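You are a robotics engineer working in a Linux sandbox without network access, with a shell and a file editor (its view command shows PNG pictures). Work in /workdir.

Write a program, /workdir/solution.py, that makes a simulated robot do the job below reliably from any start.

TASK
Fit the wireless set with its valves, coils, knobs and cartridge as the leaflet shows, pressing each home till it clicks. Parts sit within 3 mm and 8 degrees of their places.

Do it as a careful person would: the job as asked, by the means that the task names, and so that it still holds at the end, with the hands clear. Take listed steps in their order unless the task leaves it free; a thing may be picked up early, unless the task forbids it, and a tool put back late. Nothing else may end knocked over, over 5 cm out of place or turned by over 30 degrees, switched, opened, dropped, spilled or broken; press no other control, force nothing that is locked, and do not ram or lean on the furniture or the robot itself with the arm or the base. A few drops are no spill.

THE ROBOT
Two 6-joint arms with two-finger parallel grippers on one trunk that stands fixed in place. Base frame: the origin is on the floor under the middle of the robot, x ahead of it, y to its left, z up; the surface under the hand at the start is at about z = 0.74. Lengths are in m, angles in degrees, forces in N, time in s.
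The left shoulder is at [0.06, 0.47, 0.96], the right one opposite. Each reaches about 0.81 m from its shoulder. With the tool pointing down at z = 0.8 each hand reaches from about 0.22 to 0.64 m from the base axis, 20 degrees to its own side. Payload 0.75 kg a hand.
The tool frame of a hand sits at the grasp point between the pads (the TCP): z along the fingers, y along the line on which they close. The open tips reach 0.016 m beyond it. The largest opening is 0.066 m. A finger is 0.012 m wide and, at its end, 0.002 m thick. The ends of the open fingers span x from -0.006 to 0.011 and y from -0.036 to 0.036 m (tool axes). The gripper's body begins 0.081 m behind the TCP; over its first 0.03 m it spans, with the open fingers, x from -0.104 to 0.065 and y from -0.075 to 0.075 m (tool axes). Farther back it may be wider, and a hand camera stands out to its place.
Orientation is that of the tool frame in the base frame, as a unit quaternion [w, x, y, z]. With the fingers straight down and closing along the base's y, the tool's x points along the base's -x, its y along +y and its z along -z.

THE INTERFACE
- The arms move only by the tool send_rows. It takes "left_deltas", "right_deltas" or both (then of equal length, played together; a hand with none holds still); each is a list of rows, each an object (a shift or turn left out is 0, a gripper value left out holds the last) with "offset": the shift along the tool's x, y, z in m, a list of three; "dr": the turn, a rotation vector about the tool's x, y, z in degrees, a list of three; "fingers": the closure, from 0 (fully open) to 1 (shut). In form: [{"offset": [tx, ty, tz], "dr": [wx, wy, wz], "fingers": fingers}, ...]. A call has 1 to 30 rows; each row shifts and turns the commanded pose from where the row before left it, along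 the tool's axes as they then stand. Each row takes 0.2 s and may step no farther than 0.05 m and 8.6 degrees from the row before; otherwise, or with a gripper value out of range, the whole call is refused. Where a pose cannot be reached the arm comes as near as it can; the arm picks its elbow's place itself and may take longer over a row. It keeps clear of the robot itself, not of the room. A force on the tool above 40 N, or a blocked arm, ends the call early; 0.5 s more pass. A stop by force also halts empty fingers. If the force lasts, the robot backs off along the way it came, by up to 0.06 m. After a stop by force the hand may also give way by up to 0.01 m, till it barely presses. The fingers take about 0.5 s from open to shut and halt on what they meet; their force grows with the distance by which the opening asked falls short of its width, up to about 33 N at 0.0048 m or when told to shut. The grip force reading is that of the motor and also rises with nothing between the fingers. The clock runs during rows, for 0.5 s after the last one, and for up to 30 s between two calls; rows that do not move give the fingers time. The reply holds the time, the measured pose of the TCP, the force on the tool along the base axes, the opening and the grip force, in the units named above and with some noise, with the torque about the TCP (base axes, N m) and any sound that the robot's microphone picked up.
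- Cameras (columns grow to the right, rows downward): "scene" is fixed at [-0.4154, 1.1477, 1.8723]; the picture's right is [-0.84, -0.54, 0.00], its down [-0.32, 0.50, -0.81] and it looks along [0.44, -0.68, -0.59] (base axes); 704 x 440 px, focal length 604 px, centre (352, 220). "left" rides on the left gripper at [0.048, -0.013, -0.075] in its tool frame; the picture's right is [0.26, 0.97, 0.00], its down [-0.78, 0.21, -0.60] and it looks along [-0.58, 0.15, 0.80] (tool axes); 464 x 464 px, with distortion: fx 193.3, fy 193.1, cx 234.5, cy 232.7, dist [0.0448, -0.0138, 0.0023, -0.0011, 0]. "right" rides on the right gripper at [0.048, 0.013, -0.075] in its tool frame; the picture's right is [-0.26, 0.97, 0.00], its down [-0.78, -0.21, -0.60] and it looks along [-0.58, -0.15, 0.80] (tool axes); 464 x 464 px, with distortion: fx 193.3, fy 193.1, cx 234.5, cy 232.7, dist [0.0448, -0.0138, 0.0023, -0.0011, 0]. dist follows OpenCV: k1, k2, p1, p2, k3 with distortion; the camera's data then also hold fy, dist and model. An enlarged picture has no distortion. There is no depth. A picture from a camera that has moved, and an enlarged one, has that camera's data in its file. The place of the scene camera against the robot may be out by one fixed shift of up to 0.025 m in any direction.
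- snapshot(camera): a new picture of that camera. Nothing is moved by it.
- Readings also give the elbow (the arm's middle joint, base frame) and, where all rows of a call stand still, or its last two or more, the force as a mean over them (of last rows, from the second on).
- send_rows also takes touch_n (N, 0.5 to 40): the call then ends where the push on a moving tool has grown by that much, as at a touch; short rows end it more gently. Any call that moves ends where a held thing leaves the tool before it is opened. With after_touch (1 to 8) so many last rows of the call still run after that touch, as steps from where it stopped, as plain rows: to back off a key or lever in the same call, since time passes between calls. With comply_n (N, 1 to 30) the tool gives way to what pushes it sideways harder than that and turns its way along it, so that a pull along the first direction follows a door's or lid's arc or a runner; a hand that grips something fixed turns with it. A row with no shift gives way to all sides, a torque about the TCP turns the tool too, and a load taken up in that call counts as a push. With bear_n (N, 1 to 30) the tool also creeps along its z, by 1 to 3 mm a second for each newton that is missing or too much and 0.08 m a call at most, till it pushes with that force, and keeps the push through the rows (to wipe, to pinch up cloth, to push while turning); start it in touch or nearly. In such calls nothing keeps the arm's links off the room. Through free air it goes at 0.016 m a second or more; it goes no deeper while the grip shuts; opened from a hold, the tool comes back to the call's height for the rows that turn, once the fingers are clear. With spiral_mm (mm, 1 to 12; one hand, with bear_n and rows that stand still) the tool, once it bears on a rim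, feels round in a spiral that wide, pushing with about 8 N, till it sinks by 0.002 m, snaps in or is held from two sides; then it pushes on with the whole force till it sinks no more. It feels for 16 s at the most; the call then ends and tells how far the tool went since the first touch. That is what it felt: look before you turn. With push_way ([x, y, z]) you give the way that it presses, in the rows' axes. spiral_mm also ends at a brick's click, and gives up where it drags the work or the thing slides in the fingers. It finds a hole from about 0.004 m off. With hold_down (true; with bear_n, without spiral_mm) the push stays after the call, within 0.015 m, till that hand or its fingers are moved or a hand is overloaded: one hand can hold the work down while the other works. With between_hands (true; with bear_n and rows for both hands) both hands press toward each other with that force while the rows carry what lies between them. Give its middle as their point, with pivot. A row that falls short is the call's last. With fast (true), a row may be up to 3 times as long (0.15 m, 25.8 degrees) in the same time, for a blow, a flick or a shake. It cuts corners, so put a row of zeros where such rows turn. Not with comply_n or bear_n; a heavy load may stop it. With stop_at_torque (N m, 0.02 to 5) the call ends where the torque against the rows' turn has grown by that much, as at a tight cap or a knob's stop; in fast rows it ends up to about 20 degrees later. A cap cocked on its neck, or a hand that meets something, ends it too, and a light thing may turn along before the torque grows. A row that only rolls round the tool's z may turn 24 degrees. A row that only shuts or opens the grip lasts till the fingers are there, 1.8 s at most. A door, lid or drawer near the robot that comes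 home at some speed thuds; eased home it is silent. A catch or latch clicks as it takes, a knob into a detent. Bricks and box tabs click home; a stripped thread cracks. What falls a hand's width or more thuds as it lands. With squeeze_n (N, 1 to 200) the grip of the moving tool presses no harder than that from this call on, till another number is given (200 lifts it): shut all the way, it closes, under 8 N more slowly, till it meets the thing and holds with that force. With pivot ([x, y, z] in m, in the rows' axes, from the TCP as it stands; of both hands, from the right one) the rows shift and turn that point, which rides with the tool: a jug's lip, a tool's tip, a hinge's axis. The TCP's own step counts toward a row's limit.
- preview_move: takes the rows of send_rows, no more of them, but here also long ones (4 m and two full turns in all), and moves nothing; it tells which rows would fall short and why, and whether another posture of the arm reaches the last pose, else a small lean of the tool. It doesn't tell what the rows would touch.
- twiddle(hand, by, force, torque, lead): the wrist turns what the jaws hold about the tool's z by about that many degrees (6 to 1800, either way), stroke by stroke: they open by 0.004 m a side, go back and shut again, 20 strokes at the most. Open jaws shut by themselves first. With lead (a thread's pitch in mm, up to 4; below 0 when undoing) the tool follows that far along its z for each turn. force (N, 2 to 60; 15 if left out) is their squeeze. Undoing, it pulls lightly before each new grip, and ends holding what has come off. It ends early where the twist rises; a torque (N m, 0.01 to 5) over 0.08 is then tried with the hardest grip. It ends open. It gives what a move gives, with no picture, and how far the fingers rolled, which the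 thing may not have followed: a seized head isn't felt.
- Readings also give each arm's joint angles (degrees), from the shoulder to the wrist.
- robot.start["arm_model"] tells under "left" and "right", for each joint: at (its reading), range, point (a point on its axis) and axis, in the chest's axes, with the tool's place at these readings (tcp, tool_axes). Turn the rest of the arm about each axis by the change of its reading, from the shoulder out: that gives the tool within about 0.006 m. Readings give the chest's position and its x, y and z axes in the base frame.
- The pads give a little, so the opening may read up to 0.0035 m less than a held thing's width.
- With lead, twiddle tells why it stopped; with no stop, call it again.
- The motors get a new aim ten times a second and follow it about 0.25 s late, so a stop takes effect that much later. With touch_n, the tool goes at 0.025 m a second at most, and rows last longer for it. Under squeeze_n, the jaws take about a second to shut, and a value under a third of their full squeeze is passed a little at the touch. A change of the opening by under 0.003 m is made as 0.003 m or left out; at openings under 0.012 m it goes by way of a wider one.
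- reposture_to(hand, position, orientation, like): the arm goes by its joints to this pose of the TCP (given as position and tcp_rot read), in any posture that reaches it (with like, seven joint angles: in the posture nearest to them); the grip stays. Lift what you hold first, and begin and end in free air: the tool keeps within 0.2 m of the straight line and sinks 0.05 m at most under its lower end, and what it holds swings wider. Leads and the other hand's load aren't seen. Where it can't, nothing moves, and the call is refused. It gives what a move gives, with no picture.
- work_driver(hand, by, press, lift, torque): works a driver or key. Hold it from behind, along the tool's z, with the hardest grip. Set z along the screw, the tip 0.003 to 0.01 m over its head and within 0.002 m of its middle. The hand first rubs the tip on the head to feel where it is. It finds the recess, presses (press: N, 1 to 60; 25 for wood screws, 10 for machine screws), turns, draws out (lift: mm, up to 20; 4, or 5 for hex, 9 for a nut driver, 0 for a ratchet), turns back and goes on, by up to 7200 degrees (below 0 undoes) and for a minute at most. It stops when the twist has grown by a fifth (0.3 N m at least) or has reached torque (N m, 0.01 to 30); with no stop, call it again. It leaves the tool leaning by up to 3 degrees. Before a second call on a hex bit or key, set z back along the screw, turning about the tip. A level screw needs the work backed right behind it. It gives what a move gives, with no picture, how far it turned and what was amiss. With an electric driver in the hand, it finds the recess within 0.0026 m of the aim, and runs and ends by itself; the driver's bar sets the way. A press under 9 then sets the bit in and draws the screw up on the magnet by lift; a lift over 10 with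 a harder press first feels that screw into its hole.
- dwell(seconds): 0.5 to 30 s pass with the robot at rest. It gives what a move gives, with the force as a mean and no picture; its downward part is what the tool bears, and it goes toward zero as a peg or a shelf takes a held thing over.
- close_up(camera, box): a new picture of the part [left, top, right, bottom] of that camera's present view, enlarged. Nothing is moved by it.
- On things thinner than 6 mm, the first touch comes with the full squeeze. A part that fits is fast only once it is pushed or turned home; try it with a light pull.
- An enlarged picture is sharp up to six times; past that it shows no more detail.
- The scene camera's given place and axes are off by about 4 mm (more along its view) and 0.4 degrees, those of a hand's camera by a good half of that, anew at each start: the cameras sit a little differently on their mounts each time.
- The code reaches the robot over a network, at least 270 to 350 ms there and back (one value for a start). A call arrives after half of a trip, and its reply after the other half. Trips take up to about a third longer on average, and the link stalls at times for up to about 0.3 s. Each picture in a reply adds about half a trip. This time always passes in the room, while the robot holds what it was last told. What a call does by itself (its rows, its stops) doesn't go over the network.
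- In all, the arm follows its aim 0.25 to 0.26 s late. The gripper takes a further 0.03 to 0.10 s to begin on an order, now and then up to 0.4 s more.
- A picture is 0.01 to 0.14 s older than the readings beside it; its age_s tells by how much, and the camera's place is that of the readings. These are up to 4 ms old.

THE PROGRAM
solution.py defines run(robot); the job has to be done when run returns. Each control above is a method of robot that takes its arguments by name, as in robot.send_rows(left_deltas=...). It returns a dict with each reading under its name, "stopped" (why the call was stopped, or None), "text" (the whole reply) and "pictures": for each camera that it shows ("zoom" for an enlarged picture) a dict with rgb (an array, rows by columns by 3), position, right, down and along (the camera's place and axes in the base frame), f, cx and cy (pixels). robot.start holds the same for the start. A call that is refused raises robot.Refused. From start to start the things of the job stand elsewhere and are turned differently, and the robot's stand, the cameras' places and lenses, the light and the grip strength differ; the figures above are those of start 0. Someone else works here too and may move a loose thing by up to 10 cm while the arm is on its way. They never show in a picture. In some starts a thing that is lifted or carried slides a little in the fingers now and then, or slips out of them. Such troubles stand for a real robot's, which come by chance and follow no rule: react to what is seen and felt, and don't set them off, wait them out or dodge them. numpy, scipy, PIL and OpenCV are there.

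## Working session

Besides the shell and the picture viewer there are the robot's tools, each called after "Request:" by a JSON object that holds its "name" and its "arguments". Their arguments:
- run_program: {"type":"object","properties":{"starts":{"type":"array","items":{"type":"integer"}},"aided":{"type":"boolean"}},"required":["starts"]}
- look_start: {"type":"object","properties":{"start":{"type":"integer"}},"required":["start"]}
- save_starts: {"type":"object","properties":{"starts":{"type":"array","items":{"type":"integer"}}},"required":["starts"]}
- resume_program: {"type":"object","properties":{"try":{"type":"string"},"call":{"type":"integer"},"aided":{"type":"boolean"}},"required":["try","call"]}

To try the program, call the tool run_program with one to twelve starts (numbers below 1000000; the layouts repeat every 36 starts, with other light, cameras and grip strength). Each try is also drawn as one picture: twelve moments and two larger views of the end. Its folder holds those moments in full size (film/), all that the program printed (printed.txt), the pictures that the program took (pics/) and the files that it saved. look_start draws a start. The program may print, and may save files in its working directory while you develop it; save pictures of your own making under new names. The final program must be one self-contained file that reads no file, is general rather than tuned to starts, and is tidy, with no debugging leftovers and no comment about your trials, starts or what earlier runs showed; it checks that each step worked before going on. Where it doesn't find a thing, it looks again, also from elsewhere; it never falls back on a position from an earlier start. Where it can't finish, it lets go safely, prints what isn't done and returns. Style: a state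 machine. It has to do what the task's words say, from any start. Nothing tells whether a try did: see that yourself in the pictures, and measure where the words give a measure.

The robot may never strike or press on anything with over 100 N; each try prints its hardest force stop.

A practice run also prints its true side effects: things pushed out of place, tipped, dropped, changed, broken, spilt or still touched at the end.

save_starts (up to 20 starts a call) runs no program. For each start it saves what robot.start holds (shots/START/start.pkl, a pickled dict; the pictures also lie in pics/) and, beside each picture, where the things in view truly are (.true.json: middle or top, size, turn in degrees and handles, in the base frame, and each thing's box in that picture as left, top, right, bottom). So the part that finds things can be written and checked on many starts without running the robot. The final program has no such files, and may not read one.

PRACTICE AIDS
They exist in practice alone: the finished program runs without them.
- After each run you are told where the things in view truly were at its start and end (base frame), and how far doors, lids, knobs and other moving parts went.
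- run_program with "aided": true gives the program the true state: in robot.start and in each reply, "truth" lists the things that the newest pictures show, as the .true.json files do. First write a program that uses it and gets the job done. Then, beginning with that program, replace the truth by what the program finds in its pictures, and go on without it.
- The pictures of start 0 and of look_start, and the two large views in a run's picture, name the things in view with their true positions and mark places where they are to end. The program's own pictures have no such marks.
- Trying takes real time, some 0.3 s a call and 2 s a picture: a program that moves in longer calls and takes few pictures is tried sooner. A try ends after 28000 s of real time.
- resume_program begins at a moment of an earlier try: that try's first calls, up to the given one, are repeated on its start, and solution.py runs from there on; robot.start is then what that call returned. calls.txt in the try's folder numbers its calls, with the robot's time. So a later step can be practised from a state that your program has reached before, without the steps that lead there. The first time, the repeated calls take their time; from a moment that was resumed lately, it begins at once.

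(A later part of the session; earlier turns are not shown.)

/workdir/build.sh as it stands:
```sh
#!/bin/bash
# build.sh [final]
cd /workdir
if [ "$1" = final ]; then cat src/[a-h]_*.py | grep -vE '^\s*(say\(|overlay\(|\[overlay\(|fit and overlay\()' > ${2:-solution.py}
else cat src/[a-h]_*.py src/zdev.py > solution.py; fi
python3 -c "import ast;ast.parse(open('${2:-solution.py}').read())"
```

```bash
cd /workdir && ./build.sh && wc -l src/*.py
```

```text
   144 src/a_geom.py
   310 src/b_shapes.py
   302 src/c_models.py
   270 src/d_arm.py
    54 src/dev0.py
    20 src/dev1.py
    17 src/e1.py
    30 src/e10.py
    10 src/e11.py
    21 src/e12.py
    19 src/e13.py
    23 src/e14.py
    37 src/e2.py
    10 src/e3.py
    27 src/e4.py
    16 src/e5.py
    28 src/e6.py
    11 src/e7.py
    14 src/e8.py
    18 src/e9.py
   106 src/e_find.py
   291 src/e_scene.py
   337 src/f_plan.py
   466 src/g_job.py
    27 src/kin.py
    25 src/x1.py
    25 src/x2.py
    21 src/x3.py
    16 src/x4.py
     8 src/x5.py
    63 src/zdev.py
  2766 total
```

```bash
cd /workdir && cat src/d_arm.py
```

```text
# ---------------------------------------------------------------- one arm

class Trouble(Exception):
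    """A step did not work; the state machine looks again and retries."""


OPEN = 66 * MM
ROW_TIME = 0.2
FAST, SLOW, CREEP = 0.16, 0.06, 0.015
SAG = np.array([0, -0.6, -0.7, 0, -0.3, 0]) * DEG
FRICTION = np.array([0.22, 0.58, 0.37, 0.11, 0.08, 0.2]) * DEG
STIFFNESS = np.array([55, 265, 227, 70, 90, 10.4])
HARD_LOW = np.array([-170, -100, 15, -174, 6, -174]) * DEG
HARD_HIGH = np.array([170, 69.5, 175, 174, 125, 174]) * DEG


class Arm:
    """Moves by joint angles. q are true angles: the readings plus the errors that calibration has found."""

    def __init__(self, robot, side):
        sign = 1 if side == "right" else -1
        self.robot, self.side = robot, side
        self.shoulder = np.array([0.06, -0.47 * sign, 0.96])
        self.signs = np.array([sign, 1, 1, sign, 1, sign])
        self.nominal_mount = pose(rot(2, (90 + 14.85 * sign) * DEG) @ rot(0, -36.65 * DEG),
                                  np.array([47.7, 12.7 * sign, -75]) * MM)
        self.errors = np.zeros(12)
        self.clicked, self.pops, self.mishaps, self.drags = False, [], [], []
        self.note(robot.start)
        self.aim = self.read + SAG
        self.trail, self.halted = self.aim[None], False

    def note(self, reply):
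        """Take the readings over; the position refines the rounded joint angles."""
        q = np.delete(reply[self.side + "_joint angles"], 2) * DEG * self.signs
        J = self.jacobian(q)[:3]
        miss = reply[self.side + "_position"] - forward(self.shoulder, q)[:3, 3]
        self.read = q + J.T @ np.linalg.solve(J @ J.T + 0.01 * np.eye(3), miss)
        self.width = reply[self.side + "_width"]

    def jacobian(self, q, point=None):
        T, elbow, wrist, axes = links(self.shoulder, q)
        pivots = np.array([self.shoulder, self.shoulder, elbow, wrist, wrist, wrist])
        return np.c_[np.cross(axes, (T[:3, 3] if point is None else point) - pivots), axes].T

    @property
    def q(self):
        return self.read + self.errors[:6]

    @property
    def tool(self):
        return forward(self.shoulder, self.q)

    @property
    def mount(self):
        return self.nominal_mount @ from_step(self.errors[6:])

    def camera(self, read, errors):
        return forward(self.shoulder, read + errors[:6]) @ self.nominal_mount @ from_step(errors[6:])

    def call(self, control, **arguments):
        try:
            reply = control(**arguments)
        except self.robot.Refused as refusal:
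            raise Trouble(f"a call was refused: {refusal}") from None
        for line in reply["text"].splitlines():
            for sound in re.findall("snap|click|pop", line) if line.startswith("heard") else ():
                self.clicked, here = sound != "pop", self.tool[:2, 3]
                self.pops = [pop for pop in self.pops if norm(pop - here) > 30 * MM] + [here] * (sound == "pop")
        return reply

    def send(self, rows, **options):
        reply = self.call(self.robot.send_rows, **{self.side + "_deltas": rows}, **options)
        self.note(reply)
        reason = reply["stopped"] or "out of reach" in reply["text"] and "out of reach"
        if reason:
            self.aim, self.halted = self.read.copy(), "left the tool" not in reason
            raise Trouble(f"the {self.side} arm was stopped: {reason}")

    def rows_between(self, first, second):
        """The steps of the tool between joint aims, and how many rows each of them needs."""
        steps = to_step(inverse(forward(self.shoulder, first)) @ forward(self.shoulder, second))
        return steps, 1 + np.maximum(norm(steps[..., :3]) / 0.045, norm(steps[..., 3:]) / (7.5 * DEG)).astype(int)

    def play(self, aims):
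        """One row for each set of joint aims, or more where one would be too long."""
        aims = np.vstack([self.aim, np.clip(aims, HARD_LOW, HARD_HIGH)])
        counts = self.rows_between(aims[:-1], aims[1:])[1]
        aims = np.concatenate([np.linspace(a, b, count + 1)[1:] for a, b, count in zip(aims, aims[1:], counts)])
        for batch in batches(aims, 30):
            steps = self.rows_between(np.vstack([self.aim, batch[:-1]]), batch)[0]
            self.trail = np.vstack([self.trail[-200:], batch])
            self.send([{"offset": step[:3].tolist(), "dr": (step[3:] / DEG).tolist()} for step in steps])
            self.aim = batch[-1]

    def retreat(self):
        """After a stop, go back the way that the arm came, in one bold step."""
        steps, counts = self.rows_between(self.read, self.trail)
        back = np.argmin(norm(steps * np.repeat([1, 0.3], 3)))
        while back > 0 and counts[back - 1] == 1:
            back -= 1
        self.halted, aim, self.trail = False, self.trail[back], self.trail[:back + 1]
        self.play([aim, aim])

    def glide(self, path, speed=FAST):
        """Follow a path of joint angles from here, leading each joint by its sag and friction."""
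        corners = np.vstack([self.q, path])
        fine = np.concatenate([np.linspace(a, b, 20, endpoint=False) for a, b in zip(corners, corners[1:])]
                              + [corners[-1:]])
        poses = forward(self.shoulder, fine)
        steps = to_step(inverse(poses[:-1]) @ poses[1:])
        turn = np.maximum(norm(steps[:, 3:]), np.abs(np.diff(fine, axis=0)).max(1))
        rows = np.r_[0, np.cumsum(np.maximum(norm(steps[:, :3]), turn * 0.28) / (speed * ROW_TIME) + 1e-9)]
        count = int(np.ceil(rows[-1]))
        marks = np.r_[0, 0.4, np.arange(1, count), count - 0.4, count] * rows[-1] / count
        points = np.stack([np.interp(marks, rows, angles) for angles in fine.T], 1)
        way = np.diff(points, axis=0)
        way = np.clip(way / np.maximum(0.1 * np.abs(way).max(1, keepdims=True), 1e-9), -1, 1)
        aims = points[1:] - self.errors[:6] + SAG + FRICTION * way
        self.play(np.vstack([aims, aims[-1]]))
        self.learn(way[-1] * (np.abs(way[-1]) == 1) * (np.abs(corners[-1] - corners[-2]) > 2 * FRICTION))

    def learn(self, way):
        """Correct the record of the aim: a joint that has just turned this way trails it by its sag and friction."""
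        trail = self.aim - self.read - SAG
        error = trail - np.where(way != 0, way * FRICTION, np.clip(trail, -FRICTION, FRICTION))
        self.aim = self.aim - error / max(1, norm(self.jacobian(self.aim)[:3] @ error) / (12 * MM))

    def steer(self, point, goal, free=True):
        """Shift a point of the hand (tool frame) to the goal.

        The commanded turn stays as it is, since the motors follow pure shifts best; friction is allowed for.
        """
        start, here = self.read.copy(), apply(self.tool, point)
        J, spread = self.jacobian(self.q, here)[:3], np.linalg.inv(self.jacobian(self.aim))[:, :3]
        by = np.zeros(3)
        for _ in range(150):
            pull = self.aim + spread @ by - SAG - start
            turn = pull - np.clip(pull, -FRICTION, FRICTION)
            by += 0.5 * (goal - here - J @ turn)
        rows = int(np.ceil(norm(goal - here) / (SLOW * ROW_TIME)))
        shifts = np.linspace(0, by, rows + 1)[1:]
        aims = solve(self.shoulder, moved(forward(self.shoulder, self.aim), shifts))
        if not np.isfinite(aims).all() or norm(by) > norm(goal - here) + 0.03:
            raise Trouble(f"the {self.side} arm cannot reach there")
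        self.play(np.vstack([aims, aims[-1]]))
        if free:
            self.learn(np.sign(turn) * ((self.read - start) * np.sign(turn) > 0.06 * DEG))
        return apply(self.tool, point) - goal

    def slant(self):
        """A sideways part for a descent, such that all big joints keep turning and their friction is known."""
        sides = 0.35 * rot(2, np.arange(0, 360, 10) * DEG)[:, 0]
        rates = (UP + sides) @ np.linalg.inv(self.jacobian(self.q))[:3, :3].T
        return sides[np.argmax(np.min(np.abs(rates) * (1, 1, 0.7), 1))]

    def turns_for(self, point, step):
        """The joint turns that shift a point of the hand and turn the hand by this small step (base axes)."""
        weights = np.repeat([1, 0.2], 3)
        J = self.jacobian(self.q, apply(self.tool, point)) * weights[:, None]
        return np.linalg.solve(J.T @ J + 0.01 ** 2 * np.eye(6), J.T @ (step * weights))

    def give(self, q, point, force):
        """How far the joints' aims have to lead for a point of the hand to push down with this force."""
        return self.jacobian(q, apply(forward(self.shoulder, q), point))[:3].T @ (-force * UP) / STIFFNESS

    def press(self, point, force, keep=None):
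        """Push straight down at a point of the hand, which keeps the turn and plumb line that it has in the pose keep.

        Each joint's aim leads by its share of the force; only the shoulder is driven past its friction.
        """
        keep, give = self.tool if keep is None else keep, self.give(self.q, point, force)
        aside = (apply(keep, point) - apply(self.tool, point)) * (1, 1, 0)
        astray = np.r_[aside, to_step(keep @ inverse(self.tool))[3:]]
        aim = (self.read + self.turns_for(point, astray) + SAG + give
               + np.clip(give, -FRICTION, FRICTION) * (np.arange(6) == 1))
        self.play(np.vstack([np.linspace(self.aim, aim, 4)[1:], aim, aim]))

    def draw(self, point, path, force):
        """Follow these tool poses while a point of the hand presses down."""
        self.glide([q + self.give(q, point, force) for q in self.joints_for(path)], 2 * CREEP)

    def bear_down(self, point, most, way, aside=0):
        """Press ever harder, leaning that far aside, till something clicks or the point has sunk that far."""
        start, keep = apply(self.tool, point), moved(self.tool, aside)
        for force in range(7, most + 1, 3):
            if self.clicked or apply(self.tool, point)[2] < start[2] - way:
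                break
            self.press(point, force, keep)
            say('      press', force, (apply(self.tool, point) - start) / MM, self.force, mm(inverse(keep) @ self.tool)[3:])
        self.press(point, 1, keep)

    def ease_off(self, height):
        """Stop pressing and go straight up."""
        self.press(np.zeros(3), 0)
        self.steer(np.zeros(3), self.tool[:3, 3] + height * UP)

    def rise(self, height):
        """Go up, or as much up as the joints allow."""
        self.glide([self.q + self.turns_for(np.zeros(3), np.r_[height * UP, 0, 0, 0])], SLOW)

    def joints_for(self, T):
        q = solve(self.shoulder, T)
        if not np.all(np.abs(np.clip(q - self.errors[:6], HARD_LOW, HARD_HIGH) - q + self.errors[:6]) < 1.5 * DEG):
            raise Trouble(f"the {self.side} arm cannot reach there")
        return q

    def straight(self, T, speed=SLOW):
        self.glide(self.joints_for(between(self.tool, T, np.linspace(0, 1, 7)[1:])), speed)

    def grip(self, width, **options):
        self.send([{"fingers": float(np.clip(1 - width / OPEN, 0, 1))}], **options)

    def look(self, at=None, size=0.0):
        """The camera's whole view, or an enlarged one of that size round a point."""
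        camera, frame = self.camera(self.read, self.errors), np.array([0, 0, 464, 464])
        if at is not None:
            spot = apply(inverse(camera), at)
            half = np.clip(193 * size / 2 / max(spot[2], 0.03), 39, 232)
            middle = np.clip(232 + 193 * spot[:2] / max(spot[2], 0.03), half, 464 - half)
            frame = np.r_[middle - half, middle + half].round()
        view = View(self.call(self.robot.close_up, camera=self.side, box=[int(n) for n in frame])["pictures"]["zoom"])
        view.T, view.arm, view.read, view.width = camera, self, self.read.copy(), self.width
        return view


class Calibration:
    """The arms' joint and camera errors and the set's place, from all sightings of the set."""

    ARM_DOUBT = np.r_[np.array([1.5, 1.5, 1.5, 3, 2, 3]) * DEG, [2 * MM] * 3, [0.25 * DEG] * 3]
    MODEL_DOUBT = np.r_[[0.8 * MM] * 3, [0.2 * DEG] * 3]

    def __init__(self, arms):
        self.arms, self.sightings, self.places = arms, [], []

    @staticmethod
    def standing(place):
        return pose(rot(2, place[..., 2]), place * (1, 1, 0) + TABLE_Z * UP)

    @property
    def T(self):
        return self.standing(self.places[-1])

    def count(self, arm):
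        """How often this arm has seen the set."""
        return sum(self.arms[sighting[0]] is arm for sighting in self.sightings)

    def add(self, view, fit, set_moved):
        if set_moved or not self.places:
            self.places.append(np.r_[fit.T[:2, 3], heading(fit.T[:3, 0])])
        camera = inverse(fit.T) @ view.T
        R, p = camera[:3, :3], camera[:3, 3]
        carry = np.block([[R, np.cross(p, R.T).T], [np.zeros((3, 3)), R]]) * self.MODEL_DOUBT
        whiten = np.linalg.inv(np.linalg.cholesky(np.linalg.inv(fit.stiffness) + carry @ carry.T))
        self.sightings.append((self.arms.index(view.arm), len(self.places) - 1, view.read, inverse(camera), whiten))
        which, place, read, seen, whiten = (np.array(column) for column in zip(*self.sightings))

        def residuals(x):
            errors = x[:24].reshape(2, 12)
            cameras = np.stack([arm.camera(read, e) for arm, e in zip(self.arms, errors)])[which, np.arange(len(read))]
            miss = to_step(inverse(self.standing(x[24:].reshape(-1, 3)[place])) @ cameras @ seen)
            miss = (whiten @ miss[..., None])[..., 0]
            miss /= (1 + (norm(miss)[:, None] / 5) ** 2) ** 0.3
            return np.r_[miss.ravel(), (errors / self.ARM_DOUBT).ravel()]

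        x = least_squares(residuals, np.concatenate([arm.errors for arm in self.arms] + self.places),
                          x_scale=0.01, max_nfev=30).x
        self.arms[0].errors, self.arms[1].errors, self.places = x[:12], x[12:24], list(x[24:].reshape(-1, 3))
```

```bash
cd /workdir && cat src/g_job.py
```

```text
# ---------------------------------------------------------------- the job

# Tool poses of the left arm for the first look round: x, y and z in m, lean and heading in degrees.
LOOKOUTS = [(0.32, 0.08, 1.04, 0, 0), (0.47, 0.12, 1.06, 20, -25), (0.48, 0.33, 1.04, 8, 0), (0.33, 0.33, 1.03, 0, 0)]
SEARCH_POINTS = box((0.3, 0.48, 0.66), (0, -0.2, 0.2, -0.4, 0.4, -0.58), (TABLE_Z,))
SET_SIGHTINGS, SEARCH_ROUNDS, MOST_SETBACKS, ENTRY_TRIES = 4, 3, 50, 12


class Job:
    """The state machine: each state is a method that returns the next one."""

    def __init__(self, robot):
        self.arms = [Arm(robot, "left"), Arm(robot, "right")]
        self.scene = Scene(self.arms)
        self.move = self.held = None
        self.unseen, self.postponed = list(self.lookouts(self.arms)), []
        self.angles = [(arm, variant) for arm in self.arms[::-1] for variant in (1, 2, 3, 0, 1.5, 2.5)]
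        self.leads, self.inspected, self.searches, self.setbacks = [], set(), 0, 0

    def run(self):
        state = self.plan
        while state:
            try:
                say('STATE', state.__name__, 't=%.0f' % self.arm.time)
                state = state()
            except Trouble as trouble:
                say('TROUBLE', trouble)
                self.arm.mishaps.append(self.arm.tool)
                self.setbacks += 1
                if self.setbacks < MOST_SETBACKS:
                    state = self.recover
                else:
                    print(f"Giving up: {trouble}.")
                    state = self.finish if self.setbacks < MOST_SETBACKS + 3 else None
        for seat in self.scene.seats:
            if not seat.home:
                print(f"Not done: a {seat.kind.name} is not pressed home.")

    # ---- states

    def survey(self):
        """Look over the table from the next lookout; one whose arm has not seen the set yet is kept for later."""
        arm, goal = self.unseen.pop(0)
        self.travel(arm, goal)
        self.scene.observe(arm)
        if not self.scene.calibration.count(arm):
            self.postponed.append((arm, goal))
        say('bounds', self.scene.bounds / MM, *['\n   %s %s %.2f' % (t.kind.name, t.middle / MM, t.merit) for t in self.scene.things if not self.unseen])
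        return self.plan

    def calibrate(self):
        """Let a camera see the set from one more side, if it has not seen it often enough."""
        (arm, variant), calibration = self.angles.pop(0), self.scene.calibration
        if not self.angles:
            self.unseen = self.postponed.copy()
        panel = apply(calibration.T, PANEL_Z * MM * UP)
        if calibration.count(arm) < SET_SIGHTINGS and self.face(panel, variant, [arm]):
            self.scene.sight_set(arm.look())
        return self.plan

    def plan(self):
        """Choose the next move of the leaflet's first unfinished step."""
        scene = self.scene
        for point in self.arms[0].pops + self.arms[1].pops:
            min(scene.seats, key=lambda seat: norm(scene.place_of(seat)[:2, 3] - point)).clicked = False
        self.arms[0].pops, self.arms[1].pops = [], []
        if self.setbacks >= MOST_SETBACKS:
            raise Trouble("too many setbacks")
        if self.unseen:
            return self.survey
        if not scene.calibration.places:
            return self.search
        if self.angles:
            return self.calibrate
        self.leads = [(kind, point) for kind, point in self.leads if scene.lacks(kind)]
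        seats = scene.next_seats()
        if not seats:
            return self.inspect
        if any(seat.thing for seat in seats):
            return self.push_home
        things = [thing for kind in {seat.kind for seat in seats} for thing in scene.loose(kind)]
        if self.leads or not things:
            return self.search
        self.move = Planner(scene, self.arms, things, seats).next_move()
        say('MOVE', self.move.thing.kind.name, self.move.arm.side, '%.1f' % self.move.cost, self.move.thing.middle / MM, 'drag %s' % (self.move.way / MM) if isinstance(self.move, Drag) else 'transfer' if self.move.spot is not None else '')
        if np.isinf(self.move.cost):
            self.lose(self.move.thing)
            raise Trouble(f"no way to fit the {self.move.thing.kind.name}")
        return self.drag if isinstance(self.move, Drag) else self.approach

    def search(self):
        """Look for what is missing: first where it was last, then all over the table, each round from another side."""
        lap, index = divmod(self.searches, len(SEARCH_POINTS))
        if lap >= SEARCH_ROUNDS:
            print("Giving up: a part cannot be found.")
            return self.finish
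        self.searches += not self.leads
        point = self.leads.pop()[1] if self.leads else SEARCH_POINTS[index]
        if self.face(point, lap + len(self.leads)):
            self.scene.observe(self.arm, [kind for kind in PARTS if self.scene.lacks(kind)])
        return self.plan

    def approach(self):
        """Hover over the part, make sure that it is still there, and settle on the grip."""
        move, scene = self.move, self.scene
        grip = move.thing.T @ move.grip
        self.travel(move.arm, moved(grip, HOVER * way_up(grip)))
        self.arm.grip(move.opening)
        scene.observe(self.arm)
        if not (move.thing in scene.things and scene.confirm(self.arm, move.thing)):
            self.lose(move.thing)
            return self.plan
        self.move = Planner(scene, self.arms, [move.thing], [move.seat]).next_move(move)
        if np.isinf(self.move.cost):
            raise Trouble(f"no way to take the {move.thing.kind.name}")
        step = to_step(inverse(grip) @ move.thing.T @ self.move.grip)
        near = self.move.arm is move.arm and norm(step[:3]) < 25 * MM and norm(step[3:]) < 25 * DEG
        say('   grip', self.move.arm.side, '%.1f' % self.move.cost, 'opening %.0f' % (self.move.opening / MM), 'tilt %.0f' % (np.arccos(-(move.thing.T @ self.move.grip)[2, 2]) / DEG), near)
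        self.setbacks += 0 if near else 0.5
        return self.grasp if near or self.setbacks > MOST_SETBACKS else self.approach

    def drag(self):
        """Draw a part out of a tight or far place with the fingertips."""
        arm, move, thing, scene = self.move.arm, self.move, self.move.thing, self.scene
        self.travel(arm, moved(move.touch, thing.middle + HOVER * UP))
        arm.grip(OPEN / 2)
        before = thing.middle
        if not scene.confirm(arm, thing):
            self.lose(thing)
        if thing not in scene.things or norm(thing.middle - before) > 15 * MM:
            return self.plan
        arm.grip(0)
        arm.drags.append(thing.middle)
        for height in (25, 12, 5, 0):
            arm.steer(FINGERTIPS, apply(move.touch, FINGERTIPS) + thing.middle + height * MM * UP, free=height > 4)
        say('   on handle', arm.miss / MM, arm.force)
        arm.draw(FINGERTIPS, drag_path(arm, arm.tool, move.way), thing.kind.handle[2])
        say('   drawn', arm.force)
        arm.rise(HOVER)
        thing.fix(lambda: np.eye(4), moved(thing.T, 0.7 * move.way))
        self.lose(thing)
        return self.plan

    def grasp(self):
        """Take the part, lift it and see how it sits in the fingers."""
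        arm, move, thing = self.arm, self.move, self.move.thing
        arm.grip(move.opening)
        grip = thing.T @ move.grip
        arm.straight(moved(grip, 24 * MM * way_up(grip)))
        before = thing.middle
        if not self.scene.confirm(arm, thing) or norm(thing.middle - before) > 12 * MM:
            raise Trouble(f"the {thing.kind.name} has moved")
        grip = thing.T @ move.grip
        for height in (15 * MM, 8 * MM, 3 * MM, 0):
            arm.steer(np.zeros(3), grip[:3, 3] + height * way_up(grip), free=height > 5 * MM)
        say('at grip', mm(inverse(grip) @ arm.tool), arm.force)
        arm.grip(0)
        say('width %.1f %.1f' % (arm.width / MM, move.width / MM))
        if abs(arm.width + 1 * MM - move.width) > 4.5 * MM:
            arm.grip(move.opening)
            raise Trouble(f"the fingers missed the {thing.kind.name}")
        thing.fix(lambda: arm.tool, thing.T)
        self.held, self.searches, arm.clicked = thing, 0, False
        arm.straight(moved(arm.tool, HOVER * way_up(grip)))
        self.check_hold()
        return self.carry if move.spot is None else self.lay_down

    def carry(self):
        """Bring the part over its seat, turned in the way that suits the arm best."""
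        thing, scene = self.held, self.scene
        self.move.radio = None
        place = scene.place_of(self.move.seat)
        goals = place @ thing.kind.symmetry @ inverse(thing.local)
        costs = seat_costs(scene.room(without=thing), self.arm, goals, self.move.width, place)
        say('   seat cost %.1f' % costs.min())
        slant = np.arccos(inverse(thing.local)[thing.kind.axis, 2])
        if not np.isfinite(costs.min()) or not thing.kind.slants[0] < slant < thing.kind.slants[1]:
            return self.lay_down
        self.travel(self.arm, moved(goals[costs.argmin()], HOVER * UP))
        self.check_hold()
        return self.enter

    def enter(self):
        """Set the part onto the mouth of its seat; if it rests on the rim, lift it and aim anew."""
        arm, move, thing, kind = self.arm, self.move, self.held, self.held.kind
        move.tries += 1
        if move.tries > ENTRY_TRIES:
            arm.mishaps.append(arm.tool)
            return self.lay_down
        place = self.sight_seat()
        if move.tries == 1 or norm(to_step(inverse(place) @ thing.T)[3:]) > 2 * DEG:
            arm.straight(moved(place @ inverse(thing.local), (kind.travel + 16 * MM) * UP))
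            place = self.sight_seat()
        slant = arm.slant()
        for heights in ((12, 8), (5, 2, -1)):
            tip = apply(thing.local, kind.tip)
            mouth = apply(place, kind.tip) + kind.travel * UP + move.bias - move.drift
            for height in heights:
                arm.steer(tip, mouth + height * MM * (UP + slant), free=height > 0)
                say('   h', height, arm.miss / MM, arm.force)
            if height < 0:
                arm.press(tip, 4)
            place = self.sight_seat()
        off = apply(thing.T, kind.tip) - apply(place, kind.tip) - kind.travel * UP
        sight = apply(thing.T, kind.tip) - (arm.tool @ arm.mount)[:3, 3]
        on_rim, in_mouth = (sight * (off[2] + depth) / sight[2] for depth in (0, kind.mouth))
        say('   ENTRY', kind.name, move.tries, off / MM, 'aside', (off - on_rim)[:2] / MM, (off - in_mouth)[:2] / MM, 'bias', move.bias / MM)
        move.landing = (off, on_rim) if abs(off[2]) < 4 * MM else (move.bias, move.bias)
        sunk = off[2] - move.bias[2] < -1.5 * MM and norm(off[:2]) < 4 * MM
        if sunk or min(norm((off - error)[:2]) for error in (on_rim, in_mouth)) < kind.catch:
            return self.press
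        return self.lift_off

    def lift_off(self):
        """Take the part off the rim; the height at which it seemed to rest there tells how its depth is misjudged."""
        move = self.move
        move.entered = False
        off, on_rim = move.landing
        move.drift += 0.35 * np.clip(off - move.bias, -2 * MM, 2 * MM) * (1, 1, 0)
        move.bias += 0.6 * (on_rim - move.bias)
        sunk = move.radio[2, 3] + move.seat.local[2, 3] + self.held.kind.travel - self.held.T[2, 3]
        self.arm.ease_off(max(0, sunk) + 14 * MM)
        return self.enter

    def press(self):
        """Press the part on till it clicks, setting it upright whenever it has given way."""
        arm, move, thing, kind = self.arm, self.move, self.held, self.held.kind
        gripped, lowest, stalls = apply(thing.local, kind.middle), kind.travel + (move.landing[0] - move.bias)[2], 0
        aside = np.zeros(3)
        while stalls < 3:
            tip = apply(thing.local, kind.tip)
            arm.bear_down(tip, 25 + 3 * (stalls > 0 and move.entered), 2 * MM, aside)
            place = self.sight_seat()
            height, lean = thing.T[2, 3] - place[2, 3] - move.bias[2], thing.T[:3, kind.axis] - place[:3, kind.axis]
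            stalls, lowest = (stalls + 1) * (height > lowest - 0.8 * MM), min(lowest, height)
            lever = arm.tool[2, 3] - apply(arm.tool, tip)[2]
            move.entered = height < kind.travel - kind.mouth - 1.5 * MM or kind is CARTRIDGE
            say('   PRESSED height %.1f tilt %.1f slid %.1f' % (height / MM, norm(lean) / DEG, norm(apply(thing.local, kind.middle) - gripped) / MM), arm.clicked)
            if arm.clicked:
                break
            if stalls and not move.entered or lever < 0.03 and norm(lean) > 6 * DEG:
                return self.lift_off
            if norm(apply(thing.local, kind.middle) - gripped) > 4 * MM and move.entered:
                break
            aside = -lean * lever * (lever > 0.03)
            if norm(aside) > 1.2 * MM:
                aside = -arm.steer(np.zeros(3), arm.tool[:3, 3] + aside, free=False)
        arm.press(tip, 0)
        return self.let_go

    def let_go(self):
        """Leave the part standing in its seat, and see how it stands."""
        arm, move, seat, thing = self.arm, self.move, self.move.seat, self.held
        self.scene.put(thing, seat, inverse(move.radio @ seat.local) @ thing.T)
        self.held, seat.clicked, seat.proud = None, arm.clicked, False
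        arm.grip(move.width + 12 * MM)
        arm.straight(moved(arm.tool, HOVER * UP))
        self.check_seat(seat, move.radio)
        return self.plan

    def push_home(self):
        """Push a part that stands in its seat home with the fingertips."""
        scene = self.scene
        seat = next(seat for seat in scene.next_seats() if seat.thing)
        arm, goal = push_pose(scene, self.arms, seat)
        self.travel(arm, moved(goal, 35 * MM * UP))
        arm.grip(seat.kind.push_width)
        arm.straight(moved(goal, 18 * MM * UP))
        seat.pushes += 1
        thing, kind, radio = seat.thing, seat.kind, self.check_seat(seat)
        if seat.home:
            arm.straight(moved(goal, 35 * MM * UP))
            return self.plan
        top, seated_top = apply(radio @ thing.local, kind.top), apply(radio @ seat.local, kind.top)
        for height in (12, 7, 3, 0):
            arm.steer(FINGERTIPS, top + height * MM * UP, free=height > 4)
        arm.clicked = False
        arm.bear_down(FINGERTIPS, 31, top[2] - seated_top[2] + 7 * MM, np.clip(seated_top - top, -4 * MM, 4 * MM))
        height = apply(arm.tool, FINGERTIPS)[2] - seated_top[2]
        seat.clicked, seat.proud = seat.clicked or arm.clicked, False
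        say('   PUSHED height %.1f' % (height / MM), arm.clicked)
        arm.ease_off(25 * MM)
        self.check_seat(seat, radio)
        if not seat.home and (height < -6 * MM or seat.pushes > 2):
            scene.vacate(seat)
            self.setbacks += 1
            if height < -6 * MM:
                self.lose(thing)
        return self.plan

    def lay_down(self):
        """Put the part on the table, where it can be taken better."""
        arm, thing, scene = self.arm, self.held, self.scene
        goal = lay_pose(scene, arm, thing, self.move)
        self.travel(arm, moved(goal, HOVER * way_up(goal)))
        self.check_hold()
        arm.straight(moved(goal, 18 * MM * way_up(goal)))
        for height in range(12, -12, -2):
            miss = arm.steer(np.zeros(3), goal[:3, 3] + height * MM * UP, free=height > 7)
            say('   lay', height, miss / MM, arm.force)
            if miss[2] > (2.5 if height < 7 else 6) * MM:
                break
        arm.grip(self.move.width + 16 * MM)
        self.held = None
        thing.fix(lambda: np.eye(4), thing.T)
        arm.straight(moved(arm.tool, HOVER * way_up(goal)))
        self.setbacks += 0.5
        if not scene.confirm(arm, thing):
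            self.lose(thing)
        return self.plan

    def inspect(self):
        """Look once more at every seat."""
        for seat in self.scene.seats:
            if seat not in self.inspected:
                self.inspected.add(seat)
                if self.face(self.scene.place_of(seat)[:3, 3], 0):
                    self.check_seat(seat)
        return self.plan if self.scene.next_seats() else self.finish

    def recover(self):
        """Get clear after a setback, and go on with what the hand still holds."""
        arm, move = self.arm, self.move
        if self.held and (move.entered or arm.clicked and move.radio is not None):
            return self.let_go
        if self.held:
            arm.grip(0)
        if self.held and arm.width < move.width - 7 * MM:
            self.lose(self.held)
            self.held = None
        if not self.held:
            arm.grip(min(arm.width + 12 * MM, OPEN))
        if arm.halted:
            arm.retreat()
        if self.scene.room(without=self.held).clearance(arm, arm.q[None], arm.width)[0] < 0.04:
            arm.rise(HOVER)
        if self.scene.doubted:
            return self.relocate
        if not self.held:
            return self.plan
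        move.setbacks += 1
        return self.carry if move.spot is None and move.setbacks < 3 else self.lay_down

    def relocate(self):
        """Look for the set from higher up."""
        self.scene.doubted = False
        for arm, goal in self.lookouts([self.arm] if self.held else self.arms):
            self.travel(arm, goal)
            if self.scene.sight_set(arm.look()):
                break
        return self.recover

    def finish(self):
        """Leave nothing in the hands and take them clear of the work."""
        if self.held and self.setbacks <= MOST_SETBACKS + 1:
            self.lay_down()
        for arm in self.arms:
            self.park(arm, inward=30 * DEG)
        return None

    # ---- what the states share

    @staticmethod
    def lookouts(arms):
        """Tool poses from which these arms' cameras overlook their side of the table."""
        for arm in arms:
            side = np.sign(arm.shoulder[1])
            for x, y, z, tilt, yaw in LOOKOUTS:
                y = side * y - (0.06 if y > 0.2 else 0.03) * (side < 0)
                yield arm, pose(leaning(tilt, turns(2, side * yaw)), (x, y, z))

    def park(self, arm, inward=0.0):
        goal = PARKED - np.eye(6)[0] * inward * np.sign(arm.shoulder[1])
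        if np.abs(arm.q - goal).max() > 10 * DEG:
            arm.glide(self.scene.room().route(arm, goal, arm.width))

    def travel(self, arm, goal):
        """Move one arm to a tool pose, with the other one out of the way."""
        if arm is not self.arm or not self.scene.things:
            self.arm = self.arms[arm is self.arms[0]]
            self.park(self.arm)
        self.arm, load = arm, np.zeros((0, 4))
        if self.held:
            load = np.c_[apply(self.held.local, self.held.kind.balls[:, :3]), self.held.kind.balls[:, 3]]
        arm.glide(self.scene.room(without=self.held).route(arm, arm.joints_for(goal), arm.width, load))
        say('   arrived', (arm.tool[:3, 3] - goal[:3, 3]) / MM)

    def face(self, point, variant, arms=()):
        """Point a camera at a place, if any of these arms can."""
        arm, goal = lookout(self.scene, arms or self.arms, point, variant)
        if arm:
            self.travel(arm, goal)
            arm.grip(OPEN)
        return arm is not None

    def lose(self, thing):
        """Forget where a part is, and note where to look for it first."""
        self.setbacks += 0.5
        self.leads = [(thing.kind, thing.middle * (1, 1, 0) + TABLE_Z * UP)] * 3
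        self.scene.things = [other for other in self.scene.things if other is not thing]

    def check_hold(self):
        """Measure how the part sits in the fingers."""
        arm, thing, kind = self.arm, self.held, self.held.kind
        if arm.width < self.move.width - 7 * MM:
            raise Trouble(f"the {kind.name} slipped out")
        view = arm.look(thing.middle, 1.2 * kind.size + 0.02)
        others, frame = self.scene.others(view, thing), pose(arm.tool[:3, :3], thing.middle)
        fit = match([view], kind, thing.T, (4, 2.5, 4, 3, 7, 3), others, frame, kind is KNOB)
        if merit(fit) < 0.62:
            slid = match([view], kind, thing.T, (9, 3, 9, 8, 20, 8), others, frame, kind is not VALVE)
            fit = max(fit, slid, key=merit)
        say('held', view.n, mm(inverse(frame) @ fit.T @ inverse(thing.T) @ frame), 'merit %.2f' % merit(fit))
        overlay('held', view, [(kind.shape, fit.T, others)])
        if merit(fit) > 0.3:
            thing.fix(thing.base, fit.T)

    def sight_seat(self):
        """The seat's pose as the camera shows it now, turned to suit the held part, which is measured too."""
        arm, thing, seat, scene = self.arm, self.held, self.move.seat, self.scene
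        kind = thing.kind
        if arm.width < self.move.width - 7 * MM:
            raise Trouble(f"the {kind.name} slipped out")
        views, radio = scene.sight_round(arm, apply(scene.place_of(seat), kind.tip) + 0.02 * UP, 0.1, self.move.radio)
        self.move.radio = radio
        others = scene.others(views[0], thing, radio)
        spread = np.r_[np.array([3, 2, 3]) * MM, np.array([3, 5, 3]) * DEG]
        fit = Fit(views, kind.shape, thing.T, spread, others, 2 * MM, pose(arm.tool[:3, :3], thing.middle))
        pins, in_sight = fit.support_of(kind.marks)
        aloft = thing.T[2, 3] > (radio @ seat.local)[2, 3] + kind.travel + 4 * MM
        if kind is VALVE and aloft and (pins < 0.3 or in_sight < 8):
            fit = match(views, kind, fit.T, (2, 2, 2, 2, 2, 2), others)
            say('   respun %.2f %d' % (pins, in_sight), mm(inverse(thing.T) @ fit.T), fit.support_of(kind.marks))
        if fit.support < 0.5:
            self.check_hold()
        else:
            thing.fix(thing.base, fit.T)
        [overlay('seat', v, [(kind.shape, thing.T, others), (RADIO.shape, radio, scene.others(v, RADIO))]) for v in views]
        places = radio @ seat.local @ kind.symmetry
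        place = places[np.argmax(likeness_of_turns(places, thing.T))]
        say('   off', views[1].n, mm(inverse(place) @ thing.T), 'sup %.2f' % fit.support, 'force', arm.force)
        return place

    def check_seat(self, seat, radio=None):
        """Measure how the part stands in its seat, and give the set's pose; one that stands proud is not home."""
        scene, thing, kind = self.scene, seat.thing, seat.kind
        views, radio = scene.sight_round(self.arm, thing.middle, 1.3 * kind.size + 0.02, radio)
        others, place = scene.others(views[0], thing, radio), radio @ seat.local
        fit = match_seated(views, kind, place, others)
        if merit(fit) < 0.5:
            askew = match(views[::-1], kind, radio @ thing.local, (1.5, 1.5, 4, 4, 4, 2), others, place)
            fit = max(fit, askew, key=merit)
        off = to_step(inverse(place) @ fit.T)
        say('   CHECK', kind.name, views[1].n, mm(inverse(place) @ fit.T), 'merit %.2f' % merit(fit), 'clicked', seat.clicked)
        overlay('check', views[1], [(kind.shape, fit.T, others), (RADIO.shape, radio, scene.others(views[1], RADIO))])
        if merit(fit) > 0.5 and norm(off[:2]) < 3 * MM:
            scene.put(thing, seat, inverse(place) @ fit.T)
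            seat.proud = off[2] > 9 * MM and merit(fit) > 0.65
        return radio


def run(robot):
    Job(robot).run()
```

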